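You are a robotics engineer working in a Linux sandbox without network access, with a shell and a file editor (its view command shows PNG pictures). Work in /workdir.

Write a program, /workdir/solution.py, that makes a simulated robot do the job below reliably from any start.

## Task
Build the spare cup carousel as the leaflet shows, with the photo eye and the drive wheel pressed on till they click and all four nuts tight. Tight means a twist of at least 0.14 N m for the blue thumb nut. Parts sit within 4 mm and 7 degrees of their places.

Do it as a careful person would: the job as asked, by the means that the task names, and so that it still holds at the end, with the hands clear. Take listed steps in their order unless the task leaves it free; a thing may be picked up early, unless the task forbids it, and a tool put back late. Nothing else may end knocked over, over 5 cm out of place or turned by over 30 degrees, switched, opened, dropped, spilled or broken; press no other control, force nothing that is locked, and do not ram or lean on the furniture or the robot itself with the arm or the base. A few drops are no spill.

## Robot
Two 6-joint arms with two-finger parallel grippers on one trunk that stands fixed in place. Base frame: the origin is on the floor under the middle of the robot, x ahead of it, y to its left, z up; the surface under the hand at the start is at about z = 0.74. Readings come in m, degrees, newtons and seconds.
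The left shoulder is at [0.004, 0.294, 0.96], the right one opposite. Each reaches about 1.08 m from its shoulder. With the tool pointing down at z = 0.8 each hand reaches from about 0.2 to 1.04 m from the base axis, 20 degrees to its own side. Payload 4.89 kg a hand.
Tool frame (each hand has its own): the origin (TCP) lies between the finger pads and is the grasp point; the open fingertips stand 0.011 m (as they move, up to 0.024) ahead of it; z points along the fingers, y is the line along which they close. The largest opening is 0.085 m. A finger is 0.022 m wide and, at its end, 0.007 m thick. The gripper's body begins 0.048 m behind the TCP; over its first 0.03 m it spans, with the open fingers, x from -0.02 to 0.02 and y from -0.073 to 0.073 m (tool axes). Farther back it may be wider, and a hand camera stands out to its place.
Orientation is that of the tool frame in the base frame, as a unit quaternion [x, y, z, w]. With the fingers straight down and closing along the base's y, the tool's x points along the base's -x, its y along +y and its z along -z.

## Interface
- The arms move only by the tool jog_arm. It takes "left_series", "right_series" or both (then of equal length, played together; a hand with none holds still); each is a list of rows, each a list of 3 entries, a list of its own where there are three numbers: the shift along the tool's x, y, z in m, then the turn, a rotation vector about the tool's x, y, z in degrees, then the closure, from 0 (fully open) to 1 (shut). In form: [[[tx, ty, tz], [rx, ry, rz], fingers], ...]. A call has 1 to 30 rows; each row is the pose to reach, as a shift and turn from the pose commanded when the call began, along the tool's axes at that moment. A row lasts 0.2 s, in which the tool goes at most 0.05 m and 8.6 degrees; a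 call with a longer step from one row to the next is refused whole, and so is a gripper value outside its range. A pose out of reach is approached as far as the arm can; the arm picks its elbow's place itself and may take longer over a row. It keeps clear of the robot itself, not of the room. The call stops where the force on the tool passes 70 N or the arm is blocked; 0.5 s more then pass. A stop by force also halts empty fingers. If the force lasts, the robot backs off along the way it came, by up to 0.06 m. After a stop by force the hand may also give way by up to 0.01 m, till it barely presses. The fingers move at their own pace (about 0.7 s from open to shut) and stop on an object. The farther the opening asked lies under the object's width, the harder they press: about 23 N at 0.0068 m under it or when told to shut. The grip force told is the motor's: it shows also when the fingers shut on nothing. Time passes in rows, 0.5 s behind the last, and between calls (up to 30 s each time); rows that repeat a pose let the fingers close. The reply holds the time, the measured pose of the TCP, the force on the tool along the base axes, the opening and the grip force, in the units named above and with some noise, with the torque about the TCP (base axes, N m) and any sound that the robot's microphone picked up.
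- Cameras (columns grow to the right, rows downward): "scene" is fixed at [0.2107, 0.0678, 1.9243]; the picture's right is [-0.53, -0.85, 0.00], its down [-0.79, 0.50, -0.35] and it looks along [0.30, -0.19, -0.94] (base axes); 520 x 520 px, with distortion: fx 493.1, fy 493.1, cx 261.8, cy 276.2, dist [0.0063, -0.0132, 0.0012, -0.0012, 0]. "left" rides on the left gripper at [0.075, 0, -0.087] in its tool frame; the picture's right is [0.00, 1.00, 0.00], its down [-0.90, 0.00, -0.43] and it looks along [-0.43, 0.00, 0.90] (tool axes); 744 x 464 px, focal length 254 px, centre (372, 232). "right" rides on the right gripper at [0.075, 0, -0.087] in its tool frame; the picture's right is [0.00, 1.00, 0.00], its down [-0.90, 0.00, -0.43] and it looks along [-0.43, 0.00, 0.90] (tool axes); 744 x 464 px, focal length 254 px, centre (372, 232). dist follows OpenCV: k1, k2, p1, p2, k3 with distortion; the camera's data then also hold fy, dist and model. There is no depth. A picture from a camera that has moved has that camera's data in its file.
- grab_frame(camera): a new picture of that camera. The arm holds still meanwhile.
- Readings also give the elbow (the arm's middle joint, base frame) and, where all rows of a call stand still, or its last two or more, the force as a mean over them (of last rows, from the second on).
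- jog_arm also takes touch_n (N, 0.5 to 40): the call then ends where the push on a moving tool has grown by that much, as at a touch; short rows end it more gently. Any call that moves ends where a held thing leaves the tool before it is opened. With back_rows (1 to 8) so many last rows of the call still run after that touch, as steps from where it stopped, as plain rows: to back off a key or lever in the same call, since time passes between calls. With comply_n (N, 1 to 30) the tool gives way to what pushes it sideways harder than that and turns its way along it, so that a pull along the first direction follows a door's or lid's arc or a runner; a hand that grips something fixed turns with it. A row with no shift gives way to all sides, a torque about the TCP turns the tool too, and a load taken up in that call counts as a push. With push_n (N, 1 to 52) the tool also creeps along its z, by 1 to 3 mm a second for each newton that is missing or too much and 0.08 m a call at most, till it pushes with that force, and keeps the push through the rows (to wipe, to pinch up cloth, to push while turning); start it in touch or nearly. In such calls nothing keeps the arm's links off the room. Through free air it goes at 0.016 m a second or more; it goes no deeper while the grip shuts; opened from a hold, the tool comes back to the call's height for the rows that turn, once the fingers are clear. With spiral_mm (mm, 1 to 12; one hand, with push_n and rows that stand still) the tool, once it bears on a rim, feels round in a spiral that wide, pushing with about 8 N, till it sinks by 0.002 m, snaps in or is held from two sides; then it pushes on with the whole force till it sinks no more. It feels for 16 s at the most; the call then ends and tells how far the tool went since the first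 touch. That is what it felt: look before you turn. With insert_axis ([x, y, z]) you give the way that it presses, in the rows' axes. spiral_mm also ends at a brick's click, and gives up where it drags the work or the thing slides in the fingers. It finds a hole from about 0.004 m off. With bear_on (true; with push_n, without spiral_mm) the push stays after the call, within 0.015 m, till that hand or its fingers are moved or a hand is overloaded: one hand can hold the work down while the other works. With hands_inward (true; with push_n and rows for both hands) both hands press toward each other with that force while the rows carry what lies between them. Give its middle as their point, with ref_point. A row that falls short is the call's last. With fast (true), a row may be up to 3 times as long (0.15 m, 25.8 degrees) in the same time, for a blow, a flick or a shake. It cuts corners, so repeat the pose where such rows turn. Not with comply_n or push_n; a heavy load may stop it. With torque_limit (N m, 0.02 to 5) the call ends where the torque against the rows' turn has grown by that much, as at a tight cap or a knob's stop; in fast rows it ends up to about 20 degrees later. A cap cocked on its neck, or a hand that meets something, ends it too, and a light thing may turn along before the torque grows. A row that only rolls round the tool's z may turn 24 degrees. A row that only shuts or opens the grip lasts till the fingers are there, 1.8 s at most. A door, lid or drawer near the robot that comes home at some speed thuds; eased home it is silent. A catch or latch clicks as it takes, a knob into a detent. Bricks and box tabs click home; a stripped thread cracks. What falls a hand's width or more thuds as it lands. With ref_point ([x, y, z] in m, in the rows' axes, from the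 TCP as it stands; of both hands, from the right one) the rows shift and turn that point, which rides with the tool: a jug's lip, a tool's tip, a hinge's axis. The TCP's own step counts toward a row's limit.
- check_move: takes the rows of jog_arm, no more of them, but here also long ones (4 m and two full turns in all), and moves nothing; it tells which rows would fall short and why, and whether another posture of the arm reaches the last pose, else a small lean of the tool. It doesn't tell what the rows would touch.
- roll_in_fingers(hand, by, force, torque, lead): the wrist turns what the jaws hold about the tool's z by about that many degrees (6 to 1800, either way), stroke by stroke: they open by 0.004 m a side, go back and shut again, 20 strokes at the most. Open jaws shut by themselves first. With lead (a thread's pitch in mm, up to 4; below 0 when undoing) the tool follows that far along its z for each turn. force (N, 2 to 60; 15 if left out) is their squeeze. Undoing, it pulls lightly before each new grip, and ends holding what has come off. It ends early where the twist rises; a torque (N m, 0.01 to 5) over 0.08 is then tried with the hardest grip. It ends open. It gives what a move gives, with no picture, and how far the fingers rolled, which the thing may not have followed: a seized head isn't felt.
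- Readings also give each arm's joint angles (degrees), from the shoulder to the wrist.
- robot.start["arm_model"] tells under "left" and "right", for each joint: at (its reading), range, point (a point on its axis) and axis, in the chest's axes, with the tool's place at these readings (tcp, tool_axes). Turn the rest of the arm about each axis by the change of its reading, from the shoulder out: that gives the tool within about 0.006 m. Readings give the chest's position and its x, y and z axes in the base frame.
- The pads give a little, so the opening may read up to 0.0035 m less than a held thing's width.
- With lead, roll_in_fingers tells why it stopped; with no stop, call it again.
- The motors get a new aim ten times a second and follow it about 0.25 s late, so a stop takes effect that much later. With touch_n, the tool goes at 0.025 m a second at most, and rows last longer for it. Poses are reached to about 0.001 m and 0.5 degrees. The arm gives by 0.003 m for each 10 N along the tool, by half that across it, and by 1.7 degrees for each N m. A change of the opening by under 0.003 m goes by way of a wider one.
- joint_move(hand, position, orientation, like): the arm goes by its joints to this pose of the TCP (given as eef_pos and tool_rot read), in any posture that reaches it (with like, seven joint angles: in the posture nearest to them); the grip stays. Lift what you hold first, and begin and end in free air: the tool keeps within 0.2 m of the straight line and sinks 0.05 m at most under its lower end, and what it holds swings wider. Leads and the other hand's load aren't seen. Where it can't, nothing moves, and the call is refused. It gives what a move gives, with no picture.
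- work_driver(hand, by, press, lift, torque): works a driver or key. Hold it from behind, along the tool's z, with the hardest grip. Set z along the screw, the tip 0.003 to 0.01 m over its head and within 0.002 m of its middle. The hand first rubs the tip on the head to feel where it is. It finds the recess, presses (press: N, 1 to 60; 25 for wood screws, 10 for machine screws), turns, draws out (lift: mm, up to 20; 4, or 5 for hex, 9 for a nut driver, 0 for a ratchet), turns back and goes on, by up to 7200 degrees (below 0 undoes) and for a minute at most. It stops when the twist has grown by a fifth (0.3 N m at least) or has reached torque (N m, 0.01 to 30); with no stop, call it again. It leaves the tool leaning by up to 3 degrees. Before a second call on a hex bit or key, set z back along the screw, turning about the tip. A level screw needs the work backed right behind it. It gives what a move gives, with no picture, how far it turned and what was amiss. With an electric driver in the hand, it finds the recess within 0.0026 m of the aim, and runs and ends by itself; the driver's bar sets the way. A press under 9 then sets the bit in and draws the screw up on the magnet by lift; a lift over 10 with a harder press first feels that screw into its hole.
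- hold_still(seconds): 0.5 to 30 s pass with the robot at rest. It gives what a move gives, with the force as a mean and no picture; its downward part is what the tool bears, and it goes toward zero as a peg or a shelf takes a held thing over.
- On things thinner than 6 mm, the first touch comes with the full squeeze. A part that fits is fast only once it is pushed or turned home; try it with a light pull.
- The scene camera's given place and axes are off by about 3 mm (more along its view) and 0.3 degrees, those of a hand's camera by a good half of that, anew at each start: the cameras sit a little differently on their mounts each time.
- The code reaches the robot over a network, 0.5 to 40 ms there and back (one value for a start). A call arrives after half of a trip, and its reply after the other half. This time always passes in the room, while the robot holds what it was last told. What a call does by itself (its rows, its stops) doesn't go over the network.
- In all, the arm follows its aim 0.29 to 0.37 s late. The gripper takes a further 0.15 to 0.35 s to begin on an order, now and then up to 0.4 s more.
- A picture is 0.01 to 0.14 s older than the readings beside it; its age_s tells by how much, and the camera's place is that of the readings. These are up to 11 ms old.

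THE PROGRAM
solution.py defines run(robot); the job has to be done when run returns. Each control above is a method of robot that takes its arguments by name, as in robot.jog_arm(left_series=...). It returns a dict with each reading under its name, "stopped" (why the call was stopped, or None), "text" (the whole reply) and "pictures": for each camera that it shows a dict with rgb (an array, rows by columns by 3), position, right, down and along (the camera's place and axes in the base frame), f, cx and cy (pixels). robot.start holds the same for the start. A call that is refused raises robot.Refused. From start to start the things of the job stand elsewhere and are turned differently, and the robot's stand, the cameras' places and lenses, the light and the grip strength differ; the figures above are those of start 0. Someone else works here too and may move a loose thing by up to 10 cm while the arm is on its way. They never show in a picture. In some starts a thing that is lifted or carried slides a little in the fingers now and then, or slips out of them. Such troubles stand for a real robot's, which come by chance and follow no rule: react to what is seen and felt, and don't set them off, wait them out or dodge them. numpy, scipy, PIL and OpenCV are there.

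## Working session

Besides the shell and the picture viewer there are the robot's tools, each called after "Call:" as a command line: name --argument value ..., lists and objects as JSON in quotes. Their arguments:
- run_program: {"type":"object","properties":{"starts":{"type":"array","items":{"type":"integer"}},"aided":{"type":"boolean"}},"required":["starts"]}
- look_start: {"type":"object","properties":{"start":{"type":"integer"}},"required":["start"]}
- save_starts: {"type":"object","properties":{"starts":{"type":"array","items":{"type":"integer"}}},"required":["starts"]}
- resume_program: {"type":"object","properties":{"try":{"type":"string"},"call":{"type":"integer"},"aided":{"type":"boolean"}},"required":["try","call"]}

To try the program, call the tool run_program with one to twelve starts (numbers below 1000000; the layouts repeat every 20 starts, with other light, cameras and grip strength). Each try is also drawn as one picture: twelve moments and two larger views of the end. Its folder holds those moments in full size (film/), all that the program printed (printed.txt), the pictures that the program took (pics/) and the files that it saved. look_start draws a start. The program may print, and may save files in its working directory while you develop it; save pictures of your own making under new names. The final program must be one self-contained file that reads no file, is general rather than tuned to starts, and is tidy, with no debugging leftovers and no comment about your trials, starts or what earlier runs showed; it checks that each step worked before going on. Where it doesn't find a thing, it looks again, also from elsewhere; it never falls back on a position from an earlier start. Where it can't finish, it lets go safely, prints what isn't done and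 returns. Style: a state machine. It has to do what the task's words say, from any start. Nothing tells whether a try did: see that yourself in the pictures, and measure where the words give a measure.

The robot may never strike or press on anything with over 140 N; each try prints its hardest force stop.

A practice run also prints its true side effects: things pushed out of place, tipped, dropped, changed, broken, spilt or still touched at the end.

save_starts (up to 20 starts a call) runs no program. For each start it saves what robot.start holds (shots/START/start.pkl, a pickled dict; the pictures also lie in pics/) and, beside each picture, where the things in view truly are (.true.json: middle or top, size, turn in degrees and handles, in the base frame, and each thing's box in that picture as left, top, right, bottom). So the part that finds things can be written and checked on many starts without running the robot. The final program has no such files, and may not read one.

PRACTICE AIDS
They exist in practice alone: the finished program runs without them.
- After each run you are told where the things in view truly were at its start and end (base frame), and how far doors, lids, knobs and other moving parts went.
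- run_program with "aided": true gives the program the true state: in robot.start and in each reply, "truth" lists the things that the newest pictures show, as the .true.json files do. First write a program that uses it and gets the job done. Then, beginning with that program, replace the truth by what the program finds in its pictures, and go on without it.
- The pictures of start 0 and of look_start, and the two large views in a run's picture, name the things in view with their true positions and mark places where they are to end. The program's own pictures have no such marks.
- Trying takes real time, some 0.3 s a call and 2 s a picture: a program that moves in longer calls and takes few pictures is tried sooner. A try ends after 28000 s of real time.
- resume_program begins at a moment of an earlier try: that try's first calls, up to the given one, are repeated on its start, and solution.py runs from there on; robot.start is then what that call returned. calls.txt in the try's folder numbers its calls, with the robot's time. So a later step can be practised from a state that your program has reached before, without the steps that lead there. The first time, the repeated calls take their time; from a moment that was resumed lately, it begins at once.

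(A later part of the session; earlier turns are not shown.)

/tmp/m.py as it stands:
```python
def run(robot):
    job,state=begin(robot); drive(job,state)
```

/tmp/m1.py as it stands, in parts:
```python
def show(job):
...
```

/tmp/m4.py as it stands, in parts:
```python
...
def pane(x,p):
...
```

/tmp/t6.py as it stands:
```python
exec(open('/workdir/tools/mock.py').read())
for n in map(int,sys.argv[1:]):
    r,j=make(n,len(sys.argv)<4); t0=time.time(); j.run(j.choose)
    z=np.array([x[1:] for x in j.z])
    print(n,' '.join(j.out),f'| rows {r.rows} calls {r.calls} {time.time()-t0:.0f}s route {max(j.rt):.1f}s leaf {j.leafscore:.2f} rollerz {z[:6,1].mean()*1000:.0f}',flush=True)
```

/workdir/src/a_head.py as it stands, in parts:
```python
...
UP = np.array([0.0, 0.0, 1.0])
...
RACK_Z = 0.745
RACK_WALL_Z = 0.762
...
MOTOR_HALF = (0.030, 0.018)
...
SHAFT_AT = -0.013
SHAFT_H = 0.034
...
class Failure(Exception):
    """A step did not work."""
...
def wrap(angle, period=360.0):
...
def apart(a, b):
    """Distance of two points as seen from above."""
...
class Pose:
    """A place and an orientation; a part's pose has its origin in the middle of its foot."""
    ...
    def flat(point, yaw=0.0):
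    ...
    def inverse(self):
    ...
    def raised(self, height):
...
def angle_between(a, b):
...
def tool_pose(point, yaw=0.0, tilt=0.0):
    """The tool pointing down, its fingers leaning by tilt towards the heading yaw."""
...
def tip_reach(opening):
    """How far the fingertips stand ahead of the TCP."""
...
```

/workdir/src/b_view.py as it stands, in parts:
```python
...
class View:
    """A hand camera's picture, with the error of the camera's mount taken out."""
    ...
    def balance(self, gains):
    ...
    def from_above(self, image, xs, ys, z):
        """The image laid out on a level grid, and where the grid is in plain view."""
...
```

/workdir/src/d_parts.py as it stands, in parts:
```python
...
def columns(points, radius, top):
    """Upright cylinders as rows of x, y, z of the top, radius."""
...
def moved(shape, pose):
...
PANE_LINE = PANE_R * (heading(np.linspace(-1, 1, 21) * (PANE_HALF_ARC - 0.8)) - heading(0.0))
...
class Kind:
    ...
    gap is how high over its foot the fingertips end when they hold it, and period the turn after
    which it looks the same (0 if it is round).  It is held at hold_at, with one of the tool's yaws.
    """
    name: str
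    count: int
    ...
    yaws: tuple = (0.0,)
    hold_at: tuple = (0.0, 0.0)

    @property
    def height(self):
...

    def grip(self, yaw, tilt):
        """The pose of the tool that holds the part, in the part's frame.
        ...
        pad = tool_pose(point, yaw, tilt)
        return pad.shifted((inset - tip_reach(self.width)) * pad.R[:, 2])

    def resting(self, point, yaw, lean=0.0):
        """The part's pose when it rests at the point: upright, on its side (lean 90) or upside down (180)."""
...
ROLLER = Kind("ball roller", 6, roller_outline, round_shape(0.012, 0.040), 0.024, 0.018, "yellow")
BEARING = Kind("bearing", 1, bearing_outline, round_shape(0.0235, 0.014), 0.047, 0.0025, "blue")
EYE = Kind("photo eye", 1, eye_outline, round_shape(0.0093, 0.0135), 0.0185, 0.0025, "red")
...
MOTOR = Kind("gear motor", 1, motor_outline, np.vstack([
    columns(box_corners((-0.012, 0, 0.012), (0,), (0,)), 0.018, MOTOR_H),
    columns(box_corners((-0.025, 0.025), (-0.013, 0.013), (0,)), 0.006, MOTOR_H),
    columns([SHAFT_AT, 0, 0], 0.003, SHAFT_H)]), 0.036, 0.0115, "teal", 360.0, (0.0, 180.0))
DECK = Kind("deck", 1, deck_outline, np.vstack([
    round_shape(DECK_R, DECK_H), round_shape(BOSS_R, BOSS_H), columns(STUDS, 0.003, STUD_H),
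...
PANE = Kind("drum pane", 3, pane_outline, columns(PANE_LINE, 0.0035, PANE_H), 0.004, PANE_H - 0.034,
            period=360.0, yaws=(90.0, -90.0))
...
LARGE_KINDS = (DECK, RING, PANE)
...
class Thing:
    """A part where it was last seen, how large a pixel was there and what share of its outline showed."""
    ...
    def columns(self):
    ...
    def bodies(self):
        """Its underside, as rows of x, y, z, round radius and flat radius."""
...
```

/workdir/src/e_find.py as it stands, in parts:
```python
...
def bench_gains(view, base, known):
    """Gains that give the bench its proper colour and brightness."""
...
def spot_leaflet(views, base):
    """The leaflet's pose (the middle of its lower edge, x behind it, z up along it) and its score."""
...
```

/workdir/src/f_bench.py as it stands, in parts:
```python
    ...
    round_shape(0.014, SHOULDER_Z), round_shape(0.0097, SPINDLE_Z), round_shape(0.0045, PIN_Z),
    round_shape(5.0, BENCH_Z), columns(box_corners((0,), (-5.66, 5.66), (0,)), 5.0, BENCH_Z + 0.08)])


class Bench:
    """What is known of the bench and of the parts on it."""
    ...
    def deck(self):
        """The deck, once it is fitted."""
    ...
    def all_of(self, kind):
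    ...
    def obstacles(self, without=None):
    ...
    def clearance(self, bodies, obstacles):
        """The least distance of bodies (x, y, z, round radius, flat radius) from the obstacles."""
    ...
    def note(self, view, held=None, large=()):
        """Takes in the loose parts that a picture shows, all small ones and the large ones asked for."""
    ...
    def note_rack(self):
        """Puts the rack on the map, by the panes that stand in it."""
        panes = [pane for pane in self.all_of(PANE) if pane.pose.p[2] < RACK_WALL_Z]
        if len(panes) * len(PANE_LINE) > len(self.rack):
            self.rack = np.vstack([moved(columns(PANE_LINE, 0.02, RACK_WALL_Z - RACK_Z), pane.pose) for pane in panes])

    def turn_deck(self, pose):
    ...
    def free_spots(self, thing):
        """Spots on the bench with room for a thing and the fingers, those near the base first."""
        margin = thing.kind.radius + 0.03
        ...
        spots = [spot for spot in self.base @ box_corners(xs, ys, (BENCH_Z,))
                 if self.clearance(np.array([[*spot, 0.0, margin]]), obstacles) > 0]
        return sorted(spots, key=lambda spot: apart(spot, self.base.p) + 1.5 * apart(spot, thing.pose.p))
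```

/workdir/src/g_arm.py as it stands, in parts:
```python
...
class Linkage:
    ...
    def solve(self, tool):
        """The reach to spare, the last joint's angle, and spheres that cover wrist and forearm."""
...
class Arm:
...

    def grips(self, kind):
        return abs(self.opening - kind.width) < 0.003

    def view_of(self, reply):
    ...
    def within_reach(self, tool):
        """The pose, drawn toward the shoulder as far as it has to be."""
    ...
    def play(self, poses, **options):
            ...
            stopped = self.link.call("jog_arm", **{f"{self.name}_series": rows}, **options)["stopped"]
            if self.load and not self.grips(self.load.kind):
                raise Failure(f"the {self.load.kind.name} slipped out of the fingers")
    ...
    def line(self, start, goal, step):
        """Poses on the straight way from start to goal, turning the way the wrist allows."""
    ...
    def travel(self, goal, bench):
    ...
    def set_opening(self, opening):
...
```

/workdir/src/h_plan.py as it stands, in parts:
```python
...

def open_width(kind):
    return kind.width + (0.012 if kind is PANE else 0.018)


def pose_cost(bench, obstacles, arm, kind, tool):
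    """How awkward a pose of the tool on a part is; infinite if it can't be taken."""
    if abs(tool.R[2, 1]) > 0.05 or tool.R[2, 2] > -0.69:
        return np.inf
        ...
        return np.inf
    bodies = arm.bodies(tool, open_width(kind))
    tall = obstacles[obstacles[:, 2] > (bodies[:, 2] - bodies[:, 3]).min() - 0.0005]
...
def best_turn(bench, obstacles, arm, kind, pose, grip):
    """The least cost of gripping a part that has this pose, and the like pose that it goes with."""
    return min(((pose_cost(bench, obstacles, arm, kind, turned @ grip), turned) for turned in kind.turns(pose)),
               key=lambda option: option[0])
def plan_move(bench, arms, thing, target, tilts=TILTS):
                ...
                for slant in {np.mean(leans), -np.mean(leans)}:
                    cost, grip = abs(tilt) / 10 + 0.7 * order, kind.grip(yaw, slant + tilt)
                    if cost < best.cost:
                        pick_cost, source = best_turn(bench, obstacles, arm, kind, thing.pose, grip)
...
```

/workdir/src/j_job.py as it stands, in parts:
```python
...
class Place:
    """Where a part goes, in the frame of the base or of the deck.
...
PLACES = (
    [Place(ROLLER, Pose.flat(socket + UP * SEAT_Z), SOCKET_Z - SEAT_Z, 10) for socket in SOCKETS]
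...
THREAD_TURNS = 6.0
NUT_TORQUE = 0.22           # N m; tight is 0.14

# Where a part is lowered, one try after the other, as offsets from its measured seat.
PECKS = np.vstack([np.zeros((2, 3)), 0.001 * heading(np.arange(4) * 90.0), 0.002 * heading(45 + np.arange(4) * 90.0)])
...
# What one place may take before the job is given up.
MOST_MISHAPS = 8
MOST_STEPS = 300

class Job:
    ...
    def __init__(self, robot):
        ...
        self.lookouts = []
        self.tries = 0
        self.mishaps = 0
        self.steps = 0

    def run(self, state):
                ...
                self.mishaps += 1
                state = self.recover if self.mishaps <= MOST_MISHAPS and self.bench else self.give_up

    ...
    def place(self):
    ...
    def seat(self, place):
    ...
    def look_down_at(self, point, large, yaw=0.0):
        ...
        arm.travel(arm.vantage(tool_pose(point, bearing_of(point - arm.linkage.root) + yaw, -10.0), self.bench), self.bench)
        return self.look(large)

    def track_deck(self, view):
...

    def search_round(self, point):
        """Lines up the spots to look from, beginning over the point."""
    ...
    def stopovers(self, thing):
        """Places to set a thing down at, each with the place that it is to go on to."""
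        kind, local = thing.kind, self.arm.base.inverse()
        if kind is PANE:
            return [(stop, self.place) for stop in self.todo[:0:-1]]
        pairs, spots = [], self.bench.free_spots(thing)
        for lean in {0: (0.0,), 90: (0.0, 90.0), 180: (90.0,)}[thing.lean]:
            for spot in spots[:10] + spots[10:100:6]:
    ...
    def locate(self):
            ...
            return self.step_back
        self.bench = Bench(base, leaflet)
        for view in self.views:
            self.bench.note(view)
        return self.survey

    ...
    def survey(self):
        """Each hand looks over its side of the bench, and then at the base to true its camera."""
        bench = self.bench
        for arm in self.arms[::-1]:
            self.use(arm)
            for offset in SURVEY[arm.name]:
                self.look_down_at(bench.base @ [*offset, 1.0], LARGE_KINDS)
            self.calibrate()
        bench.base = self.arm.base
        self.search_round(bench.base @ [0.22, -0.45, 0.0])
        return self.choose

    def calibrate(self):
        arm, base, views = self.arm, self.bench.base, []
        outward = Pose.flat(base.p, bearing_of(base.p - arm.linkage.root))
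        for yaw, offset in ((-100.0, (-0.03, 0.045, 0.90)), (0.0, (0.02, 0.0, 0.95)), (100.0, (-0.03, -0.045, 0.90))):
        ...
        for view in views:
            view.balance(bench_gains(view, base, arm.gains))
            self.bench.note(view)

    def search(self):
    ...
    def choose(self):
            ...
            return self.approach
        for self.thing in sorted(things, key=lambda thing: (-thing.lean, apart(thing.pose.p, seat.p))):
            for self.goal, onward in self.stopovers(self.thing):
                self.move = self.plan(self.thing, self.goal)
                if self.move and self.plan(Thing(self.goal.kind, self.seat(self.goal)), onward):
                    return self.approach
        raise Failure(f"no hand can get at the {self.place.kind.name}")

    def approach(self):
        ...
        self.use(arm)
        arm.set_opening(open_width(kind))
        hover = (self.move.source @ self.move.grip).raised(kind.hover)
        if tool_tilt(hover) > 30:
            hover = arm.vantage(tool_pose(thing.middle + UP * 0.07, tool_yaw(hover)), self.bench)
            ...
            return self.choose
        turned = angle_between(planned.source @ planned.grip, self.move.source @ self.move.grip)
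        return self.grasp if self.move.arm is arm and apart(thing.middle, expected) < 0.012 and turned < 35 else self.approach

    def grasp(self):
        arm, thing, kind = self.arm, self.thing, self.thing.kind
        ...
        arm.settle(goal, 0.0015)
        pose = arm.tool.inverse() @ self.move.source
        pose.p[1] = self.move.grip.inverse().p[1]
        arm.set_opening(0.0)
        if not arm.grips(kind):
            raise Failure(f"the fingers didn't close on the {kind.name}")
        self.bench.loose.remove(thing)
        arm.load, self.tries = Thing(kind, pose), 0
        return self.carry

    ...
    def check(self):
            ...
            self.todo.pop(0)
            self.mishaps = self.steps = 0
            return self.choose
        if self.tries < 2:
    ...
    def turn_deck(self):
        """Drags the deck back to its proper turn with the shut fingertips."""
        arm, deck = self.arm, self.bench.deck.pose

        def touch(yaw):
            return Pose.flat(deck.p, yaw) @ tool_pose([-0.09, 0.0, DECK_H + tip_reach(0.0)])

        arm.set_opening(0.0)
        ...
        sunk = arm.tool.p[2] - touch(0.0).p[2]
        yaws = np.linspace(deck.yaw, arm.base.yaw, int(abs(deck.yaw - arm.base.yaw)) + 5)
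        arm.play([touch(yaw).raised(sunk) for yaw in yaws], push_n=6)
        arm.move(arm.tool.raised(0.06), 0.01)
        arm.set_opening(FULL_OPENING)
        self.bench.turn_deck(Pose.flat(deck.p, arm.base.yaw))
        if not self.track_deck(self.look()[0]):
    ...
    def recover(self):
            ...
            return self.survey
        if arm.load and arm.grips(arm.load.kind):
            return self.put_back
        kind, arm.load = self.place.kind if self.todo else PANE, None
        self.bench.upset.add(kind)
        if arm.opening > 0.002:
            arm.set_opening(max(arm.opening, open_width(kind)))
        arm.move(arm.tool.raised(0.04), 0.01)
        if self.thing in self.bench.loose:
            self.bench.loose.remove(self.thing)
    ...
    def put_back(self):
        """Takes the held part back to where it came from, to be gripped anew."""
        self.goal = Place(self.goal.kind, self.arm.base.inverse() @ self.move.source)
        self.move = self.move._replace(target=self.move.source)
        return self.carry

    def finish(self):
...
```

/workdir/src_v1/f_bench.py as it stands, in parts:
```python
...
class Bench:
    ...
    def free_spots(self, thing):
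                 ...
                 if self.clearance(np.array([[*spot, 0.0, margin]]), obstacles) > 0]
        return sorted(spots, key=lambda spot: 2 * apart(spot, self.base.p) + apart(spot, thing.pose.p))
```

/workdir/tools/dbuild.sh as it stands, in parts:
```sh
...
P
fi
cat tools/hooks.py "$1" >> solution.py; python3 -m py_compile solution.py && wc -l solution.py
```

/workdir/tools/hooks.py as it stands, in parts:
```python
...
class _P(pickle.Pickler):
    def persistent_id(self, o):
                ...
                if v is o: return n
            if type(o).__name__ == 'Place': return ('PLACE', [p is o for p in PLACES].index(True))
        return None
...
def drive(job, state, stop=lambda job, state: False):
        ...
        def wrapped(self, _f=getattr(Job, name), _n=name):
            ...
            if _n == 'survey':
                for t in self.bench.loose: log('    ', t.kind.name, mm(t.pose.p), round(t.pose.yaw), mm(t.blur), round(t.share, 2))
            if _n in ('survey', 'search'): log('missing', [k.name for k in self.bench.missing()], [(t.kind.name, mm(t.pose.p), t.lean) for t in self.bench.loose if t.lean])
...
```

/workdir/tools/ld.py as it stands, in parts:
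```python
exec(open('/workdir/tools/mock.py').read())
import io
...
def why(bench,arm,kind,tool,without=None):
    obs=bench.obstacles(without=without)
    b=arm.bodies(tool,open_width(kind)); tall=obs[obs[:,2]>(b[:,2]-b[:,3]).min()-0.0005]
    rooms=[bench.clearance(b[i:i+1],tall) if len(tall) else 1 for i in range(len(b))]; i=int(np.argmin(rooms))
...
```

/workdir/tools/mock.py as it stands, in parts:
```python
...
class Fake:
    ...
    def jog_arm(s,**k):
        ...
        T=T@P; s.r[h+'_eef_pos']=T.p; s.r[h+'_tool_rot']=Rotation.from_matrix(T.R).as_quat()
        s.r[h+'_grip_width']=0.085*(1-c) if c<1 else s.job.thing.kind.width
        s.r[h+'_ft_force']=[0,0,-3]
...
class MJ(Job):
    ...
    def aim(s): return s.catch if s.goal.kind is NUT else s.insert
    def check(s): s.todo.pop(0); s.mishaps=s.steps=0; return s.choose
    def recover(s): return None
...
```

```bash
cd /workdir && python3 - <<'E'
def sub(p,*pairs):
    s=open(p).read()
    for a,b in pairs:
        assert s.count(a)==1,(p,s.count(a),a)
        s=s.replace(a,b)
    open(p,'w').write(s)
sub('tools/hooks.py',("""            if type(o).__name__ == 'Place': return ('PLACE', [p is o for p in PLACES].index(True))""",
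"""            if type(o).__name__ == 'Place' and any(p is o for p in PLACES): return ('PLACE', [p is o for p in PLACES].index(True))"""),
("""                for t in self.bench.loose: log('    ',""","""                log('leaflet', mm(self.bench.leaflet.p - self.bench.base.p), round(self.bench.leaflet.yaw))
                for t in self.bench.loose: log('    ',"""))
sub('src/d_parts.py',
('''    which it looks the same (0 if it is round).  It is held at hold_at, with one of the tool's yaws.
''','''    which it looks the same (0 if it is round).  It is held at hold_at, with one of the tool's yaws.
    A part with a length can be held by its ends too.
'''),
('''    hold_at: tuple = (0.0, 0.0)
''','''    hold_at: tuple = (0.0, 0.0)
    length: float = 0.0
'''),
('''    def grip(self, yaw, tilt):''','''    def span(self, grip):
        """The part's width between the fingers; grip is the tool's pose in the part's frame."""
        return self.length if self.length and abs(grip.R[0, 1]) > 0.7 else self.width

    def opening(self, grip):
        """How far the fingers open to take the part or to leave it."""
        return self.span(grip) + (0.012 if self is PANE else 0.018)

    def grip(self, yaw, tilt):'''),
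('''tip_reach(self.width)) * pad.R[:, 2])''','''tip_reach(self.span(pad))) * pad.R[:, 2])'''),
('''    columns([SHAFT_AT, 0, 0], 0.003, SHAFT_H)]), 0.036, 0.0115, "teal", 360.0, (0.0, 180.0))''',
'''    columns([SHAFT_AT, 0, 0], 0.003, SHAFT_H)]),
    0.036, 0.0115, "teal", 360.0, (0.0, 180.0, 90.0, -90.0), length=2 * MOTOR_HALF[0])'''))
sub('src/h_plan.py',
('''def open_width(kind):
    return kind.width + (0.012 if kind is PANE else 0.018)


def pose_cost(bench, obstacles, arm, kind, tool):
    """How awkward a pose of the tool on a part is; infinite if it can't be taken."""
''','''def grip_cost(bench, obstacles, arm, kind, pose, grip):
    """How awkward a grip on a part that has this pose is; infinite if it can't be taken."""
    tool = pose @ grip
'''),
('arm.bodies(tool, open_width(kind))','arm.bodies(tool, kind.opening(grip))'),
('''pose_cost(bench, obstacles, arm, kind, turned @ grip), turned)''','''grip_cost(bench, obstacles, arm, kind, turned, grip), turned)'''),
('''                    cost, grip = abs(tilt) / 10 + 0.7 * order, kind.grip(yaw, slant + tilt)
''','''                    grip = kind.grip(yaw, slant + tilt)
                    cost = abs(tilt) / 10 + 0.7 * order + 3.0 * (kind.span(grip) > kind.width)
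'''))
sub('src/g_arm.py',
('''    def grips(self, kind):
        return abs(self.opening - kind.width) < 0.003
''','''    def grips(self, load):
        return abs(self.opening - load.kind.span(load.pose.inverse())) < 0.003
'''),
('not self.grips(self.load.kind)','not self.grips(self.load)'))
sub('src/f_bench.py',
('''        """Spots on the bench with room for a thing and the fingers, those near the base first."""''',
'''        """Spots on the bench with room for a thing and the hand, those near the base first."""'''),
('''self.clearance(np.array([[*spot, 0.0, margin]]), obstacles) > 0]''','''self.clearance(np.array([[*spot, 0.0, margin], [*(spot + UP * 0.12), 0.0, 0.1]]), obstacles) > 0]'''),
('''apart(spot, self.base.p) + 1.5 * apart(spot, thing.pose.p))''','''apart(spot, self.base.p) + apart(spot, thing.pose.p))'''))
sub('src/j_job.py',
('''self.recover if self.mishaps <= MOST_MISHAPS and self.bench else self.give_up''','''self.recover if self.mishaps <= 2 * MOST_MISHAPS and self.bench else self.give_up'''),
('''        kind, local = thing.kind, self.arm.base.inverse()
        if kind is PANE:
            return [(stop, self.place) for stop in self.todo[:0:-1]]
        pairs, spots = [], self.bench.free_spots(thing)
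''','''        kind, local = thing.kind, self.arm.base.inverse()
        pairs = [(stop, self.place) for stop in self.todo[:0:-1] if kind is PANE]
        spots = [spot for spot in self.bench.free_spots(thing)
                 if any(arm.linkage.solve(tool_pose(spot))[0] > 0.03 for arm in self.arms)]
'''),
('''        self.bench = Bench(base, leaflet)
        for view in self.views:
            self.bench.note(view)
        return self.survey''','''        self.bench = Bench(base, leaflet)
        return self.survey'''),
('''        bench = self.bench
        for arm in self.arms[::-1]:
            self.use(arm)
            for offset in SURVEY[arm.name]:
                self.look_down_at(bench.base @ [*offset, 1.0], LARGE_KINDS)
            self.calibrate()
        bench.base = self.arm.base
''','''        bench, views = self.bench, list(self.views)
        for arm in self.arms[::-1]:
            self.use(arm)
            views += [self.look_down_at(bench.base @ [*offset, 1.0], LARGE_KINDS) for offset in SURVEY[arm.name]]
            views += self.calibrate()
        bench.base = self.arm.base
        bench.leaflet = spot_leaflet(views, bench.base)[0] or bench.leaflet
        bench.loose = [thing for thing in bench.loose if thing.kind in LARGE_KINDS]
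        for view in views:
            bench.note(view)
'''),
('''        return self.look(large)
''','''        return self.look(large)[0]
'''),
('''    def calibrate(self):
''','''    def calibrate(self):
        """Measures the base and the mount of the working hand's camera; gives the pictures."""
'''),
('''            view.balance(bench_gains(view, base, arm.gains))
            self.bench.note(view)
''','''            view.balance(bench_gains(view, base, arm.gains))
        return views
'''),
('''        bench = self.bench
        if bench.deck and abs(wrap(bench.deck.pose.yaw - bench.base.yaw)) > 3.0:
            return self.turn_deck
''','''        bench, self.thing = self.bench, None
        if self.mishaps > MOST_MISHAPS:
            return self.give_up
        if bench.deck and abs(wrap(bench.deck.pose.yaw - bench.base.yaw)) > self.deck_play():
            return self.turn_deck
'''),
('''        for self.thing in sorted(things, key=lambda thing: (-thing.lean, apart(thing.pose.p, seat.p))):
            for self.goal, onward in self.stopovers(self.thing):
                self.move = self.plan(self.thing, self.goal)
                if self.move and self.plan(Thing(self.goal.kind, self.seat(self.goal)), onward):
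                    return self.approach
''','''        for thing in sorted(things, key=lambda thing: (-thing.lean, apart(thing.pose.p, seat.p))):
            for stop, onward in self.stopovers(thing):
                move = self.plan(thing, stop)
                if move and self.plan(Thing(stop.kind, self.seat(stop)), onward):
                    self.move, self.thing, self.goal = move, thing, stop
                    return self.approach
'''),
('''    def search_round(self, point):''','''    def deck_play(self):
        """How far the deck may be off its proper turn before it is turned back."""
        return 2.0 + 0.5 * self.turns if not self.todo or self.place.kind is PANE else 8.0

    def search_round(self, point):'''),
('''        self.tries = 0
        self.mishaps = 0
''','''        self.tries = 0
        self.turns = 0
        self.mishaps = 0
'''),
('''        arm.set_opening(open_width(kind))
        hover =''','''        arm.set_opening(kind.opening(self.move.grip))
        hover ='''),
('''        turned = angle_between(planned.source @ planned.grip, self.move.source @ self.move.grip)
        return self.grasp if self.move.arm is arm and apart(thing.middle, expected) < 0.012 and turned < 35 else self.approach
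''','''        turned = angle_between(planned.source @ planned.grip, self.move.source @ self.move.grip)
        steady = self.move.arm is arm and apart(thing.middle, expected) < 0.012 and turned < 35
        return self.grasp if steady else self.approach
'''),
('''        pose = arm.tool.inverse() @ self.move.source
        pose.p[1] = self.move.grip.inverse().p[1]
        arm.set_opening(0.0)
        if not arm.grips(kind):
            raise Failure(f"the fingers didn't close on the {kind.name}")
        self.bench.loose.remove(thing)
        arm.load, self.tries = Thing(kind, pose), 0
''','''        load = Thing(kind, arm.tool.inverse() @ self.move.source)
        load.pose.p[1] = self.move.grip.inverse().p[1]
        arm.set_opening(0.0)
        if not arm.grips(load):
            raise Failure(f"the fingers didn't close on the {kind.name}")
        self.bench.loose.remove(thing)
        arm.load, self.tries = load, 0
'''),
('''        arm.set_opening(open_width(kind))
        arm.move(arm.tool.raised(kind.hover), 0.01)
''','''        arm.set_opening(kind.opening(self.move.grip))
        arm.move(arm.tool.raised(kind.hover), 0.01)
'''),
('''            self.mishaps = self.steps = 0
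''','''            self.turns = self.mishaps = self.steps = 0
'''),
('''        arm.set_opening(open_width(kind))
        arm.travel(start, self.bench)
''','''        arm.set_opening(kind.opening(self.move.grip))
        arm.travel(start, self.bench)
'''),
('''        arm, deck = self.arm, self.bench.deck.pose

''','''        arm, deck = self.arm, self.bench.deck.pose
        swing = wrap(self.bench.base.yaw - deck.yaw)
        self.turns += 1

'''),
('''        yaws = np.linspace(deck.yaw, arm.base.yaw, int(abs(deck.yaw - arm.base.yaw)) + 5)
''','''        yaws = deck.yaw + np.linspace(0, swing + np.sign(swing) * FINGER_LAG, int(abs(swing)) + 5)
'''),
('''Pose.flat(deck.p, arm.base.yaw))''','''Pose.flat(deck.p, deck.yaw + swing))'''),
('''NUT_TORQUE = 0.22           # N m; tight is 0.14
''','''NUT_TORQUE = 0.22           # N m; tight is 0.14
FINGER_LAG = 1.2            # degrees by which the deck stays behind the fingers that drag it
'''),
('''        if arm.load and arm.grips(arm.load.kind):
            return self.put_back
        kind, arm.load = self.place.kind if self.todo else PANE, None
        self.bench.upset.add(kind)
        if arm.opening > 0.002:
            arm.set_opening(max(arm.opening, open_width(kind)))
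        arm.move(arm.tool.raised(0.04), 0.01)
''','''        if arm.load and arm.grips(arm.load):
            return self.put_back
        arm.load = None
        if self.thing:
            self.bench.upset.add(self.thing.kind)
        if self.thing and arm.opening > 0.002:
            arm.set_opening(max(arm.opening, self.thing.kind.opening(self.move.grip)))
        arm.move(arm.within_reach(arm.tool.raised(0.04)), 0.01)
'''),
('''        """Takes the held part back to where it came from, to be gripped anew."""
        self.goal = Place(self.goal.kind, self.arm.base.inverse() @ self.move.source)
        self.move = self.move._replace(target=self.move.source)
        return self.carry
''','''        """Sets the held part down on the bench, where it came from if it can, to be gripped anew."""
        arm, held, source = self.arm, self.arm.held, self.move.source
        poses = [source] * (source.p[2] < RACK_Z or source.lean > 45)
        poses += [held.kind.resting(spot, held.pose.yaw) for spot in self.bench.free_spots(held)[:40]]
        for pose in poses:
            if grip_cost(self.bench, self.bench.obstacles(), arm, held.kind, pose, arm.load.pose.inverse()) < np.inf:
                self.goal = Place(held.kind, arm.base.inverse() @ pose)
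                self.move = self.move._replace(target=pose)
                return self.carry
        raise Failure(f"there is no room to set the {held.kind.name} down")
'''),
('''MOST_MISHAPS = 8
''','''MOST_MISHAPS = 6
'''))
sub('tools/mock.py',("s.job.thing.kind.width","s.job.thing.kind.span(s.job.move.grip)"),("s.mishaps=s.steps=0","s.turns=s.mishaps=s.steps=0"))
sub('tools/ld.py',("open_width(kind)","kind.width+0.018"))
E
grep -n "open_width\|pose_cost" src/*.py tools/*.py; python3 - <<'E'
exec(open('/workdir/tools/show.py').read())
# true leaflet from the scene picture for the mock
for n in (13,15,17):
    d=pickle.load(open(f'/workdir/shots/{n}/start.pkl','rb')); V=start_views(n); base=Pose.flat(true_base(n))
    v=View(d['pictures']['scene'],V[0].tool,0.085,np.zeros(7)); v.free[:]=True
    for w in V+[v]: w.balance(bench_gains(w,base,bench_gains(w,base,None)))
    P,s=spot_leaflet(V+[v,v],base); L=pickle.load(open(f'/tmp/leaf{n}.pkl','rb')); print(n,mm(P.p-base.p),mm(L[0]-base.p),s)
    pickle.dump((P.p,P.R,s),open(f'/tmp/leaf{n}.pkl','wb'))
E
(timeout 560 python3 /tmp/t6.py 2 13 18 5 2>&1 | cut -c1-400) & (timeout 560 python3 /tmp/t6.py 4 14 19 9 2>&1 | cut -c1-400); wait
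```

```text
13 [232.  26. 740.] [244. -70. 740.] 2.8041436672210693
15 [232.  26. 740.] [232.  32. 740.] 1.8813307285308838
17 [224. -52. 740.] [216.  20. 740.] 1.4453256130218506
Mishap: no hand can get at the gear motor
4 ro ro ro ro ro ro be ey | rows 698 calls 87 25s route 1.6s leaf 1.51 rollerz 36
The carousel is built.
14 ro ro ro ro ro ro be ey moR12* mo wh deL ri nu nuL nuL nu paR-12 paR12 pa | rows 1964 calls 233 50s route 1.9s leaf 0.95 rollerz 34
The carousel is built.
19 roL roL roL roL ro roR24 be ey mo wh deL riL nuL nuL24* nuL nuL12* nuL nuR12* nuL paR12* paL paR12* paL paR12 | rows 2323 calls 276 52s route 2.2s leaf 0.88 rollerz 39
The carousel is built.
9 +nut ro ro ro ro ro ro be ey mo wh de ri nu nu nu nu pa pa pa | rows 1724 calls 218 46s route 1.8s leaf 0.80 rollerz 36
The carousel is built.
2 roL roL roL roL roL ro be ey mo wh deL riL nuL nuL nu nuR12* nu pa* paL pa* paL pa | rows 2077 calls 252 53s route 1.6s leaf 0.79 rollerz 36
The carousel is built.
13 ro ro ro ro ro ro be ey mo wh deL riL nuL nuL nuL nu pa pa pa | rows 1767 calls 217 47s route 2.0s leaf 2.80 rollerz 33
The carousel is built.
18 roL roL roL roL ro ro be ey mo wh deL riL nuL nuL nuL nuR12* nu pa* paL pa* paL pa | rows 2037 calls 252 49s route 2.2s leaf 0.76 rollerz 36
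The carousel is built.
5 +nut ro ro ro ro ro ro be ey mo wh deL riL nuL nuL nuL nu pa* paL paR12 pa | rows 1890 calls 230 47s route 2.2s leaf 1.10 rollerz 34
```

```bash
cd /workdir && cat > /tmp/a2.py <<'E'
exec(open('/workdir/tools/ld.py').read())
r,j=make(4); B=j.bench; kind=MOTOR
B.loose=[t for t in B.loose if t.kind not in (ROLLER,BEARING,EYE)]; B.note_rack()
arm=j.arms[0]; t=B.all_of(kind)[0]; obs=B.obstacles(without=t)
for yaw in (0,180,90,-90):
  for extra in (0.018,0.012):
    out=''
    for tilt in (-44,-36,-24,-12,0,12,24,36,44):
        g=kind.grip(yaw,tilt); tool=t.pose@g; b=arm.bodies(tool,kind.span(g)+extra); tall=obs[obs[:,2]>(b[:,2]-b[:,3]).min()-0.0005]
        rooms=[B.clearance(b[i:i+1],tall) for i in range(len(b))]; i=int(np.argmin(rooms)); out+=f' {tilt}:{rooms[i]*1000:.0f}(b{i})'
    print(yaw,extra,out)
print([ (x.kind.name,mm(x.pose.p-B.base.p)[:2]) for x in B.loose if apart(x.pose.p,t.pose.p)<0.2])
E
python3 /tmp/a2.py
```

```text
0 0.018  -44:-43(b1) -36:-46(b1) -24:-39(b1) -12:-24(b8) 0:-11(b5) 12:-22(b5) 24:-30(b5) 36:-63(b4) 44:-63(b4)
0 0.012  -44:-43(b1) -36:-46(b1) -24:-39(b1) -12:-24(b8) 0:-11(b5) 12:-22(b5) 24:-30(b5) 36:-63(b4) 44:-63(b4)
180 0.018  -44:-63(b4) -36:-63(b4) -24:-17(b4) -12:-15(b5) 0:-24(b5) 12:-24(b5) 24:-39(b1) 36:-46(b1) 44:-43(b1)
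180 0.012  -44:-63(b4) -36:-63(b4) -24:-17(b4) -12:-15(b5) 0:-24(b5) 12:-24(b5) 24:-39(b1) 36:-46(b1) 44:-43(b1)
90 0.018  -44:-0(b9) -36:-0(b9) -24:-0(b9) -12:-7(b25) 0:-9(b23) 12:-9(b43) 24:-16(b43) 36:-20(b42) 44:-22(b42)
90 0.012  -44:2(b13) -36:2(b13) -24:1(b24) -12:-6(b25) 0:-8(b23) 12:-8(b43) 24:-15(b43) 36:-17(b42) 44:-21(b42)
-90 0.018  -44:-22(b21) -36:-20(b21) -24:-16(b22) -12:-9(b22) 0:-9(b44) 12:-7(b40) 24:-0(b35) 36:-0(b35) 44:-0(b35)
-90 0.012  -44:-21(b21) -36:-17(b21) -24:-15(b22) -12:-8(b22) 0:-8(b44) 12:-6(b40) 24:1(b39) 36:2(b31) 44:2(b31)
[('gear motor', array([ 217., -321.])), ('hub ring', array([ 134., -201.])), ('drum pane', array([ 100., -364.])), ('drum pane', array([ 100., -400.])), ('drum pane', array([ 100., -436.]))]
```

```bash
cd /workdir && cat > /tmp/a7.py <<'E'
exec(open('/workdir/tools/show.py').read())
fs=sorted(glob.glob('runs/013_start1/v*.pkl'))
c=np.array([0.695,0.074-0.4,0.745]); ims=[]
for f in fs:
    v=load_view(f)
    if apart(v.tool.p,c)<0.1 and int(f[-7:-4])>300: print(f,mm(v.tool.p)); last_=v
v=last_
xs=c[0]+np.arange(0.1,-0.1,-0.0003); ys=c[1]+np.arange(0.1,-0.1,-0.0003)
for z in (0.745,0.762):
    im=np.ascontiguousarray(v.from_above(v.raw,xs,ys,z)[0][...,::-1])
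    for k in range(-10,11): 
        p=int((0.1-k*0.01)/0.0003); cv2.line(im,(p,0),(p,8+8*(k%5==0)),(0,0,255),1); cv2.line(im,(0,p),(8+8*(k%5==0),p),(0,0,255),1)
    ims.append(im)
cv2.imwrite('view/a.png',np.hstack(ims))
E
python3 /tmp/a7.py
```

```text
runs/013_start1/v301.pkl [ 693.5 -292.3  949.1]
runs/013_start1/v345.pkl [ 692.3 -328.4  950.9]
runs/013_start1/v359.pkl [ 694.4 -364.3  949. ]
```

View /workdir/view/a.png

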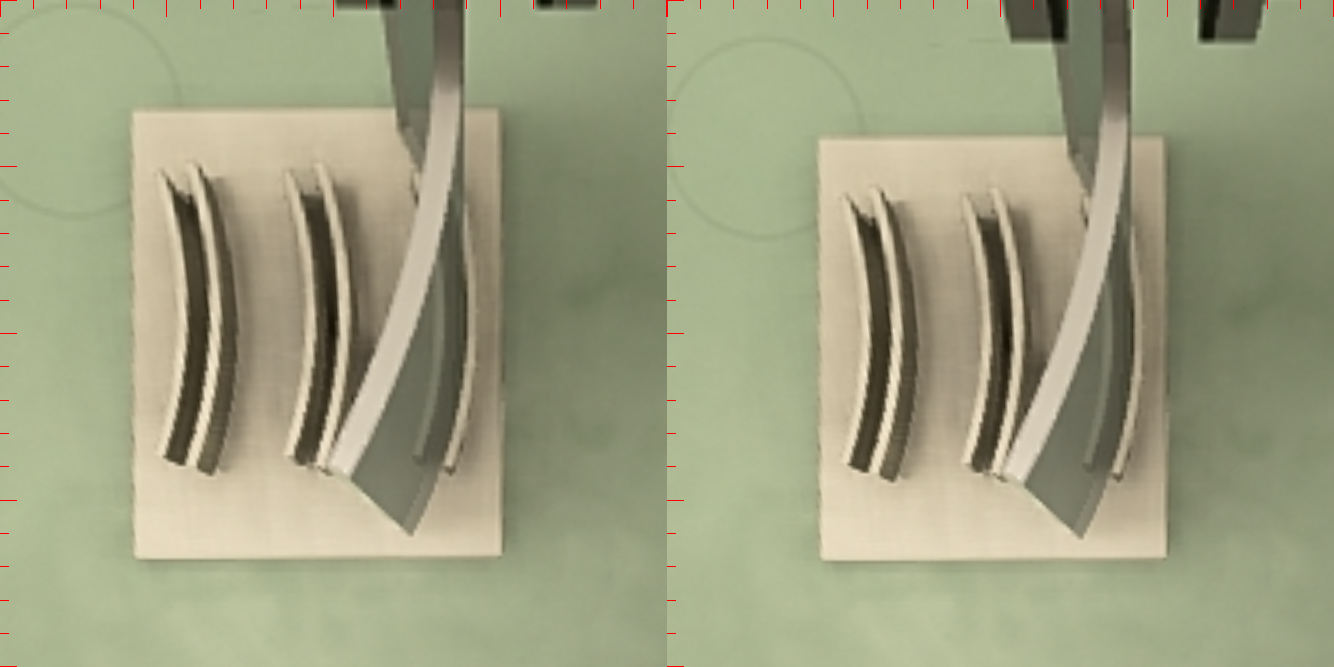

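```bash
cd /workdir && cat > tools/sub.py <<'E'
def sub(p,*pairs):
    s=open(p).read()
    for a,b in pairs:
        assert s.count(a)==1,(p,s.count(a),a)
        s=s.replace(a,b)
    open(p,'w').write(s)
E
python3 - <<'E'
exec(open('tools/sub.py').read())
sub('src/f_bench.py',('''        panes = [pane for pane in self.all_of(PANE) if pane.pose.p[2] < RACK_WALL_Z]
        if len(panes) * len(PANE_LINE) > len(self.rack):
            self.rack = np.vstack([moved(columns(PANE_LINE, 0.02, RACK_WALL_Z - RACK_Z), pane.pose) for pane in panes])
''','''        panes = [pane for pane in self.all_of(PANE) if pane.pose.p[2] < RACK_WALL_Z]
        if len(panes) * len(RACK_SLOT) > len(self.rack):
            self.rack = np.vstack([moved(RACK_SLOT, pane.pose) for pane in panes])
'''),('''BENCH_Z + 0.08)])
''','''BENCH_Z + 0.08)])
RACK_SLOT = np.vstack([columns(PANE_LINE[::2], 0.02, 0.0), columns(PANE_LINE[3:-3], 0.008, RACK_WALL_Z - RACK_Z)])
'''))
E
python3 /tmp/a2.py | grep "0.018"; (timeout 560 python3 /tmp/t6.py 4 0 1 3 6 7 2>&1 | cut -c1-400) & (timeout 560 python3 /tmp/t6.py 8 10 11 12 15 16 17 2>&1 | cut -c1-400); wait
```

```text
0 0.018  -44:-43(b1) -36:-46(b1) -24:-39(b1) -12:-24(b8) 0:-11(b5) 12:-22(b5) 24:-30(b5) 36:-63(b4) 44:-63(b4)
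180 0.018  -44:-63(b4) -36:-63(b4) -24:-17(b4) -12:-15(b5) 0:-24(b5) 12:-24(b5) 24:-39(b1) 36:-46(b1) 44:-43(b1)
90 0.018  -44:7(b25) -36:6(b25) -24:-0(b24) -12:-7(b25) 0:-9(b23) 12:-9(b43) 24:-16(b43) 36:-20(b42) 44:-22(b42)
-90 0.018  -44:-22(b21) -36:-20(b21) -24:-16(b22) -12:-9(b22) 0:-9(b44) 12:-7(b40) 24:-0(b39) 36:6(b40) 44:7(b40)
The carousel is built.
4 ro ro ro ro ro ro be ey moR-36* mo wh deL riL nuL nuL nuL nuL pa pa pa | rows 1848 calls 229 48s route 1.8s leaf 1.51 rollerz 36
The carousel is built.
0 ro ro ro ro ro ro be ey mo wh deL ri nu nu nu nu pa pa pa | rows 1790 calls 217 49s route 2.0s leaf 0.89 rollerz 37
The carousel is built.
1 ro ro ro ro ro ro be ey mo wh deL riL nuL nuL nuL nuL pa pa pa | rows 1813 calls 217 52s route 2.1s leaf 1.30 rollerz 36
The carousel is built.
3 ro ro ro ro ro roR12 be ey mo wh deL riL nuL nuL nuL nuL pa pa pa | rows 1733 calls 217 45s route 1.9s leaf 0.96 rollerz 36
The carousel is built.
6 ro ro ro ro ro ro be ey mo wh de ri nu nu nu nu pa pa pa | rows 1725 calls 215 47s route 1.8s leaf 0.92 rollerz 35
The carousel is built.
7 ro ro ro ro roR12 roR12 be ey mo wh deL riL nuL nuL nuL nu pa pa pa | rows 1736 calls 218 46s route 1.9s leaf 1.00 rollerz 38
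The carousel is built.
8 ro ro ro ro ro ro be ey mo wh deL riL nuL nuL nuL nuL pa pa pa | rows 1812 calls 219 49s route 1.9s leaf 0.66 rollerz 37
The carousel is built.
10 ro ro ro ro ro roR24 be ey mo wh deL ri nuL nuL nuL nu paR-12 paR12 pa | rows 1941 calls 222 49s route 2.2s leaf 1.11 rollerz 39
The carousel is built.
11 ro ro ro ro ro ro be ey mo wh deL riL nuL nuL nuL nuL paL paL pa | rows 1749 calls 219 50s route 2.5s leaf 1.02 rollerz 37
The carousel is built.
12 ro ro ro ro ro ro be ey mo whR12 deL ri nuL nuL nu nuR12* nu paR-12 paR12 pa | rows 1925 calls 228 49s route 2.1s leaf 1.11 rollerz 34
The carousel is built.
15 +nut ro ro ro ro ro ro be ey mo wh deL riL nuL nuL nuL nuL pa pa pa | rows 1813 calls 218 51s route 2.0s leaf 1.88 rollerz 36
The carousel is built.
16 ro ro ro ro ro ro be ey mo wh deL ri nu nu nu nuL pa pa pa | rows 1811 calls 220 46s route 1.9s leaf 0.99 rollerz 37
The carousel is built.
17 ro ro ro ro ro ro be ey mo wh de ri nu nu nu nu pa pa pa | rows 1746 calls 219 47s route 1.9s leaf 1.45 rollerz 37
```

```bash
cd /workdir && tools/dbuild.sh /tmp/m.py
```

```text
2084 solution.py
```

Call:
run_program --starts '[22,24,34,39]'

```text
start 22: the program ran to its end; ended at 2363 s after 828 calls; force stops 0; side effects: none; picture: runs/014_start22/film.png
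truly, at the start (base frame, m): yellow ball roller middle [0.607, -0.248, 0.76], turned -177.0 degrees; yellow ball roller middle [0.653, -0.241, 0.76], turned 167.0 degrees; yellow ball roller middle [0.643, -0.397, 0.76], turned 10.0 degrees; yellow ball roller middle [0.533, -0.101, 0.76], turned 21.0 degrees; yellow ball roller middle [0.562, -0.284, 0.76], turned -57.0 degrees; yellow ball roller middle [0.64, -0.115, 0.76], turned -163.0 degrees; ball bearing middle [0.578, -0.172, 0.747], turned 30.0 degrees; green gear motor middle [0.629, -0.064, 0.757], turned -177.0 degrees; carousel deck middle [0.722, 0.505, 0.758], turned -88.0 degrees; hub ring middle [0.802, -0.128, 0.746], turned 116.0 degrees; curved drum pane middle [0.795, -0.232, 0.825], turned 0.0 degrees; curved drum pane middle [0.795, -0.268, 0.825], turned 0.0 degrees; curved drum pane middle [0.795, -0.304, 0.825], turned 0.0 degrees; red photo eye middle [0.512, 0.294, 0.747], turned 59.0 degrees; orange drive wheel middle [0.656, -0.182, 0.747], turned -103.0 degrees; blue thumb nut middle [0.79, -0.377, 0.747], turned -80.0 degrees
truly, at the end (base frame, m): yellow ball roller middle [0.637, 0.224, 0.772], turned 167.0 degrees; yellow ball roller middle [0.637, 0.024, 0.772], turned -147.0 degrees; yellow ball roller middle [0.752, 0.025, 0.772], turned 56.0 degrees; yellow ball roller middle [0.58, 0.125, 0.772], turned -27.0 degrees; yellow ball roller middle [0.81, 0.124, 0.772], turned -86.0 degrees; ball bearing middle [0.695, 0.124, 0.785], turned 39.0 degrees; green gear motor middle [0.695, 0.059, 0.769], turned -90.0 degrees; carousel deck middle [0.863, 0.234, 0.774], turned -116.0 degrees; hub ring middle [0.864, 0.234, 0.779], turned 64.0 degrees; curved drum pane middle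 [0.888, 0.124, 0.862], turned 3.0 degrees; curved drum pane middle [0.776, -0.2, 0.769], turned 11.0 degrees; curved drum pane middle [0.795, -0.033, 0.769], turned 33.0 degrees; red photo eye middle [0.695, 0.124, 0.801], turned 44.0 degrees; orange drive wheel middle [0.695, 0.072, 0.783], turned -27.0 degrees; blue thumb nut middle [0.824, 0.222, 0.801], turned -150.0 degrees; blue thumb nut middle [0.881, 0.192, 0.793], turned 70.0 degrees
Mishap: the drum pane doesn't go in
Mishap: no hand can get at the drum pane
Mishap: no hand can get at the drum pane
Not done: drum pane, drum pane, drum pane

start 24: the program ran to its end; ended at 370 s after 167 calls; force stops 0; side effects: spare eye is still touched; picture: runs/014_start24/film.png
truly, at the start (base frame, m): yellow ball roller middle [0.447, -0.042, 0.76], turned 21.0 degrees; yellow ball roller middle [0.552, -0.198, 0.76], turned -71.0 degrees; yellow ball roller middle [0.461, -0.257, 0.76], turned 61.0 degrees; yellow ball roller middle [0.739, -0.431, 0.76], turned -66.0 degrees; yellow ball roller middle [0.655, -0.441, 0.76], turned 152.0 degrees; yellow ball roller middle [0.503, -0.184, 0.76], turned -93.0 degrees; ball bearing middle [0.577, -0.338, 0.747], turned -35.0 degrees; green gear motor middle [0.812, -0.247, 0.757], turned -155.0 degrees; carousel deck middle [0.532, 0.449, 0.758], turned -47.0 degrees; hub ring middle [0.729, -0.127, 0.746], turned 5.0 degrees; curved drum pane middle [0.695, -0.282, 0.825], turned 0.0 degrees; curved drum pane middle [0.695, -0.318, 0.825], turned 0.0 degrees; curved drum pane middle [0.695, -0.354, 0.825], turned 0.0 degrees; red photo eye middle [0.448, -0.335, 0.747], turned -162.0 degrees; orange drive wheel middle [0.588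, -0.123, 0.747], turned -172.0 degrees; blue thumb nut middle [0.518, -0.13, 0.747], turned -109.0 degrees
truly, at the end (base frame, m): yellow ball roller middle [0.71, 0.074, 0.772], turned 21.0 degrees; yellow ball roller middle [0.652, 0.174, 0.772], turned -26.0 degrees; yellow ball roller middle [0.48, 0.074, 0.772], turned 105.0 degrees; yellow ball roller middle [0.652, -0.025, 0.772], turned -96.0 degrees; yellow ball roller middle [0.538, -0.025, 0.772], turned 137.0 degrees; yellow ball roller middle [0.537, 0.174, 0.772], turned -60.0 degrees; ball bearing middle [0.595, 0.074, 0.785], turned -50.0 degrees; green gear motor middle [0.812, -0.247, 0.757], turned -155.0 degrees; carousel deck middle [0.532, 0.449, 0.758], turned -47.0 degrees; hub ring middle [0.729, -0.127, 0.746], turned 5.0 degrees; curved drum pane middle [0.695, -0.282, 0.825], turned 0.0 degrees; curved drum pane middle [0.695, -0.318, 0.825], turned 0.0 degrees; curved drum pane middle [0.695, -0.354, 0.825], turned 0.0 degrees; red photo eye middle [0.587, 0.075, 0.809], turned -36.0 degrees; orange drive wheel middle [0.588, -0.123, 0.747], turned -172.0 degrees; blue thumb nut middle [0.518, -0.13, 0.747], turned -109.0 degrees
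Mishap: the photo eye slipped out of the fingers
Mishap: the photo eye doesn't go in
CRASH  in wrapped
    try: r = _f(self)
             ~~^^^^^^
  File "solution.py", line 1956, in put_back
    poses = [source] * (source.p[2] < RACK_Z or source.lean > 45)
            ~~~~~~~~~^~~~~~~~~~~~~~~~~~~~~~~~~~~~~~~~~~~~~~~~~~~~
TypeError: can't multiply sequence by non-int of type 'numpy.bool'

start 34: the program ran to its end; ended at 421 s after 209 calls; force stops 0; side effects: none; picture: runs/014_start34/film.png
truly, at the start (base frame, m): yellow ball roller middle [0.672, -0.492, 0.76], turned 52.0 degrees; yellow ball roller middle [0.601, -0.361, 0.76], turned 52.0 degrees; yellow ball roller middle [0.531, -0.444, 0.76], turned 1.0 degrees; yellow ball roller middle [0.608, -0.314, 0.76], turned -74.0 degrees; yellow ball roller middle [0.604, -0.463, 0.76], turned 132.0 degrees; yellow ball roller middle [0.913, -0.345, 0.76], turned 155.0 degrees; ball bearing middle [0.555, -0.115, 0.747], turned -87.0 degrees; green gear motor middle [0.683, -0.377, 0.757], turned 85.0 degrees; carousel deck middle [0.693, 0.399, 0.758], turned 77.0 degrees; hub ring middle [0.794, -0.203, 0.746], turned 30.0 degrees; curved drum pane middle [0.795, -0.332, 0.825], turned 0.0 degrees; curved drum pane middle [0.795, -0.368, 0.825], turned 0.0 degrees; curved drum pane middle [0.795, -0.404, 0.825], turned 0.0 degrees; red photo eye middle [0.553, -0.352, 0.747], turned 124.0 degrees; orange drive wheel middle [0.587, -0.251, 0.747], turned 174.0 degrees; blue thumb nut middle [0.723, -0.473, 0.747], turned -35.0 degrees
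truly, at the end (base frame, m): yellow ball roller middle [0.637, -0.075, 0.772], turned 83.0 degrees; yellow ball roller middle [0.752, 0.124, 0.772], turned 100.0 degrees; yellow ball roller middle [0.637, 0.124, 0.772], turned 57.0 degrees; yellow ball roller middle [0.809, 0.025, 0.772], turned -49.0 degrees; yellow ball roller middle [0.58, 0.024, 0.772], turned 177.0 degrees; yellow ball roller middle [0.753, -0.076, 0.772], turned -54.0 degrees; ball bearing middle [0.695, 0.025, 0.785], turned -88.0 degrees; green gear motor middle [0.683, -0.377, 0.757], turned 85.0 degrees; carousel deck middle [0.693, 0.399, 0.758], turned 77.0 degrees; hub ring middle [0.794, -0.203, 0.746], turned 30.0 degrees; curved drum pane middle [0.795, -0.332, 0.825], turned 0.0 degrees; curved drum pane middle [0.795, -0.368, 0.825], turned 0.0 degrees; curved drum pane middle [0.795, -0.404, 0.825], turned 0.0 degrees; red photo eye middle [0.695, 0.024, 0.801], turned 169.0 degrees; orange drive wheel middle [0.587, -0.251, 0.747], turned 174.0 degrees; blue thumb nut middle [0.723, -0.473, 0.747], turned -35.0 degrees
Mishap: the ball roller slipped out of the fingers
Mishap: the ball roller slipped out of the fingers
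Mishap: no hand can get at the gear motor
Mishap: no hand can get at the gear motor
Mishap: no hand can get at the gear motor
Mishap: no hand can get at the gear motor
Mishap: no hand can get at the gear motor
Mishap: no hand can get at the gear motor
Mishap: no hand can get at the gear motor
Not done: gear motor, drive wheel, deck, hub ring, thumb nut, thumb nut, thumb nut, thumb nut, drum pane, drum pane, drum pane

start 39: the program ran to its end; ended at 378 s after 168 calls; force stops 0; side effects: spare eye is still touched; picture: runs/014_start39/film.png
truly, at the start (base frame, m): yellow ball roller middle [0.637, -0.032, 0.76], turned 173.0 degrees; yellow ball roller middle [0.725, -0.16, 0.76], turned -167.0 degrees; yellow ball roller middle [0.587, -0.212, 0.76], turned -16.0 degrees; yellow ball roller middle [0.725, -0.314, 0.76], turned -19.0 degrees; yellow ball roller middle [1.0, -0.171, 0.76], turned -147.0 degrees; yellow ball roller middle [0.615, -0.149, 0.76], turned 142.0 degrees; ball bearing middle [0.713, -0.025, 0.747], turned -128.0 degrees; green gear motor middle [0.674, -0.215, 0.757], turned 98.0 degrees; carousel deck middle [0.737, 0.552, 0.758], turned 108.0 degrees; hub ring middle [0.866, -0.055, 0.746], turned 135.0 degrees; curved drum pane middle [0.845, -0.182, 0.825], turned 0.0 degrees; curved drum pane middle [0.845, -0.218, 0.825], turned 0.0 degrees; curved drum pane middle [0.845, -0.254, 0.825], turned 0.0 degrees; red photo eye middle [0.652, -0.294, 0.747], turned 43.0 degrees; orange drive wheel middle [0.867, -0.367, 0.747], turned -132.0 degrees; blue thumb nut middle [0.599, 0.103, 0.747], turned 57.0 degrees
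truly, at the end (base frame, m): yellow ball roller middle [0.86, 0.174, 0.772], turned -173.0 degrees; yellow ball roller middle [0.687, 0.274, 0.772], turned -106.0 degrees; yellow ball roller middle [0.63, 0.174, 0.772], turned 14.0 degrees; yellow ball roller middle [0.687, 0.074, 0.772], turned 11.0 degrees; yellow ball roller middle [0.802, 0.074, 0.772], turned -177.0 degrees; yellow ball roller middle [0.802, 0.274, 0.772], turned -143.0 degrees; ball bearing middle [0.745, 0.174, 0.785], turned -159.0 degrees; green gear motor middle [0.677, -0.214, 0.757], turned 102.0 degrees; carousel deck middle [0.737, 0.552, 0.758], turned 108.0 degrees; hub ring middle [0.866, -0.055, 0.746], turned 135.0 degrees; curved drum pane middle [0.845, -0.182, 0.825], turned 0.0 degrees; curved drum pane middle [0.845, -0.218, 0.825], turned 0.0 degrees; curved drum pane middle [0.845, -0.254, 0.825], turned 0.0 degrees; red photo eye middle [0.738, 0.176, 0.809], turned -170.0 degrees; orange drive wheel middle [0.867, -0.367, 0.747], turned -132.0 degrees; blue thumb nut middle [0.599, 0.103, 0.747], turned 57.0 degrees
Mishap: the photo eye slipped out of the fingers
Mishap: the photo eye doesn't go in
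CRASH  in wrapped
    try: r = _f(self)
             ~~^^^^^^
  File "solution.py", line 1956, in put_back
    poses = [source] * (source.p[2] < RACK_Z or source.lean > 45)
            ~~~~~~~~~^~~~~~~~~~~~~~~~~~~~~~~~~~~~~~~~~~~~~~~~~~~~
TypeError: can't multiply sequence by non-int of type 'numpy.bool'
```

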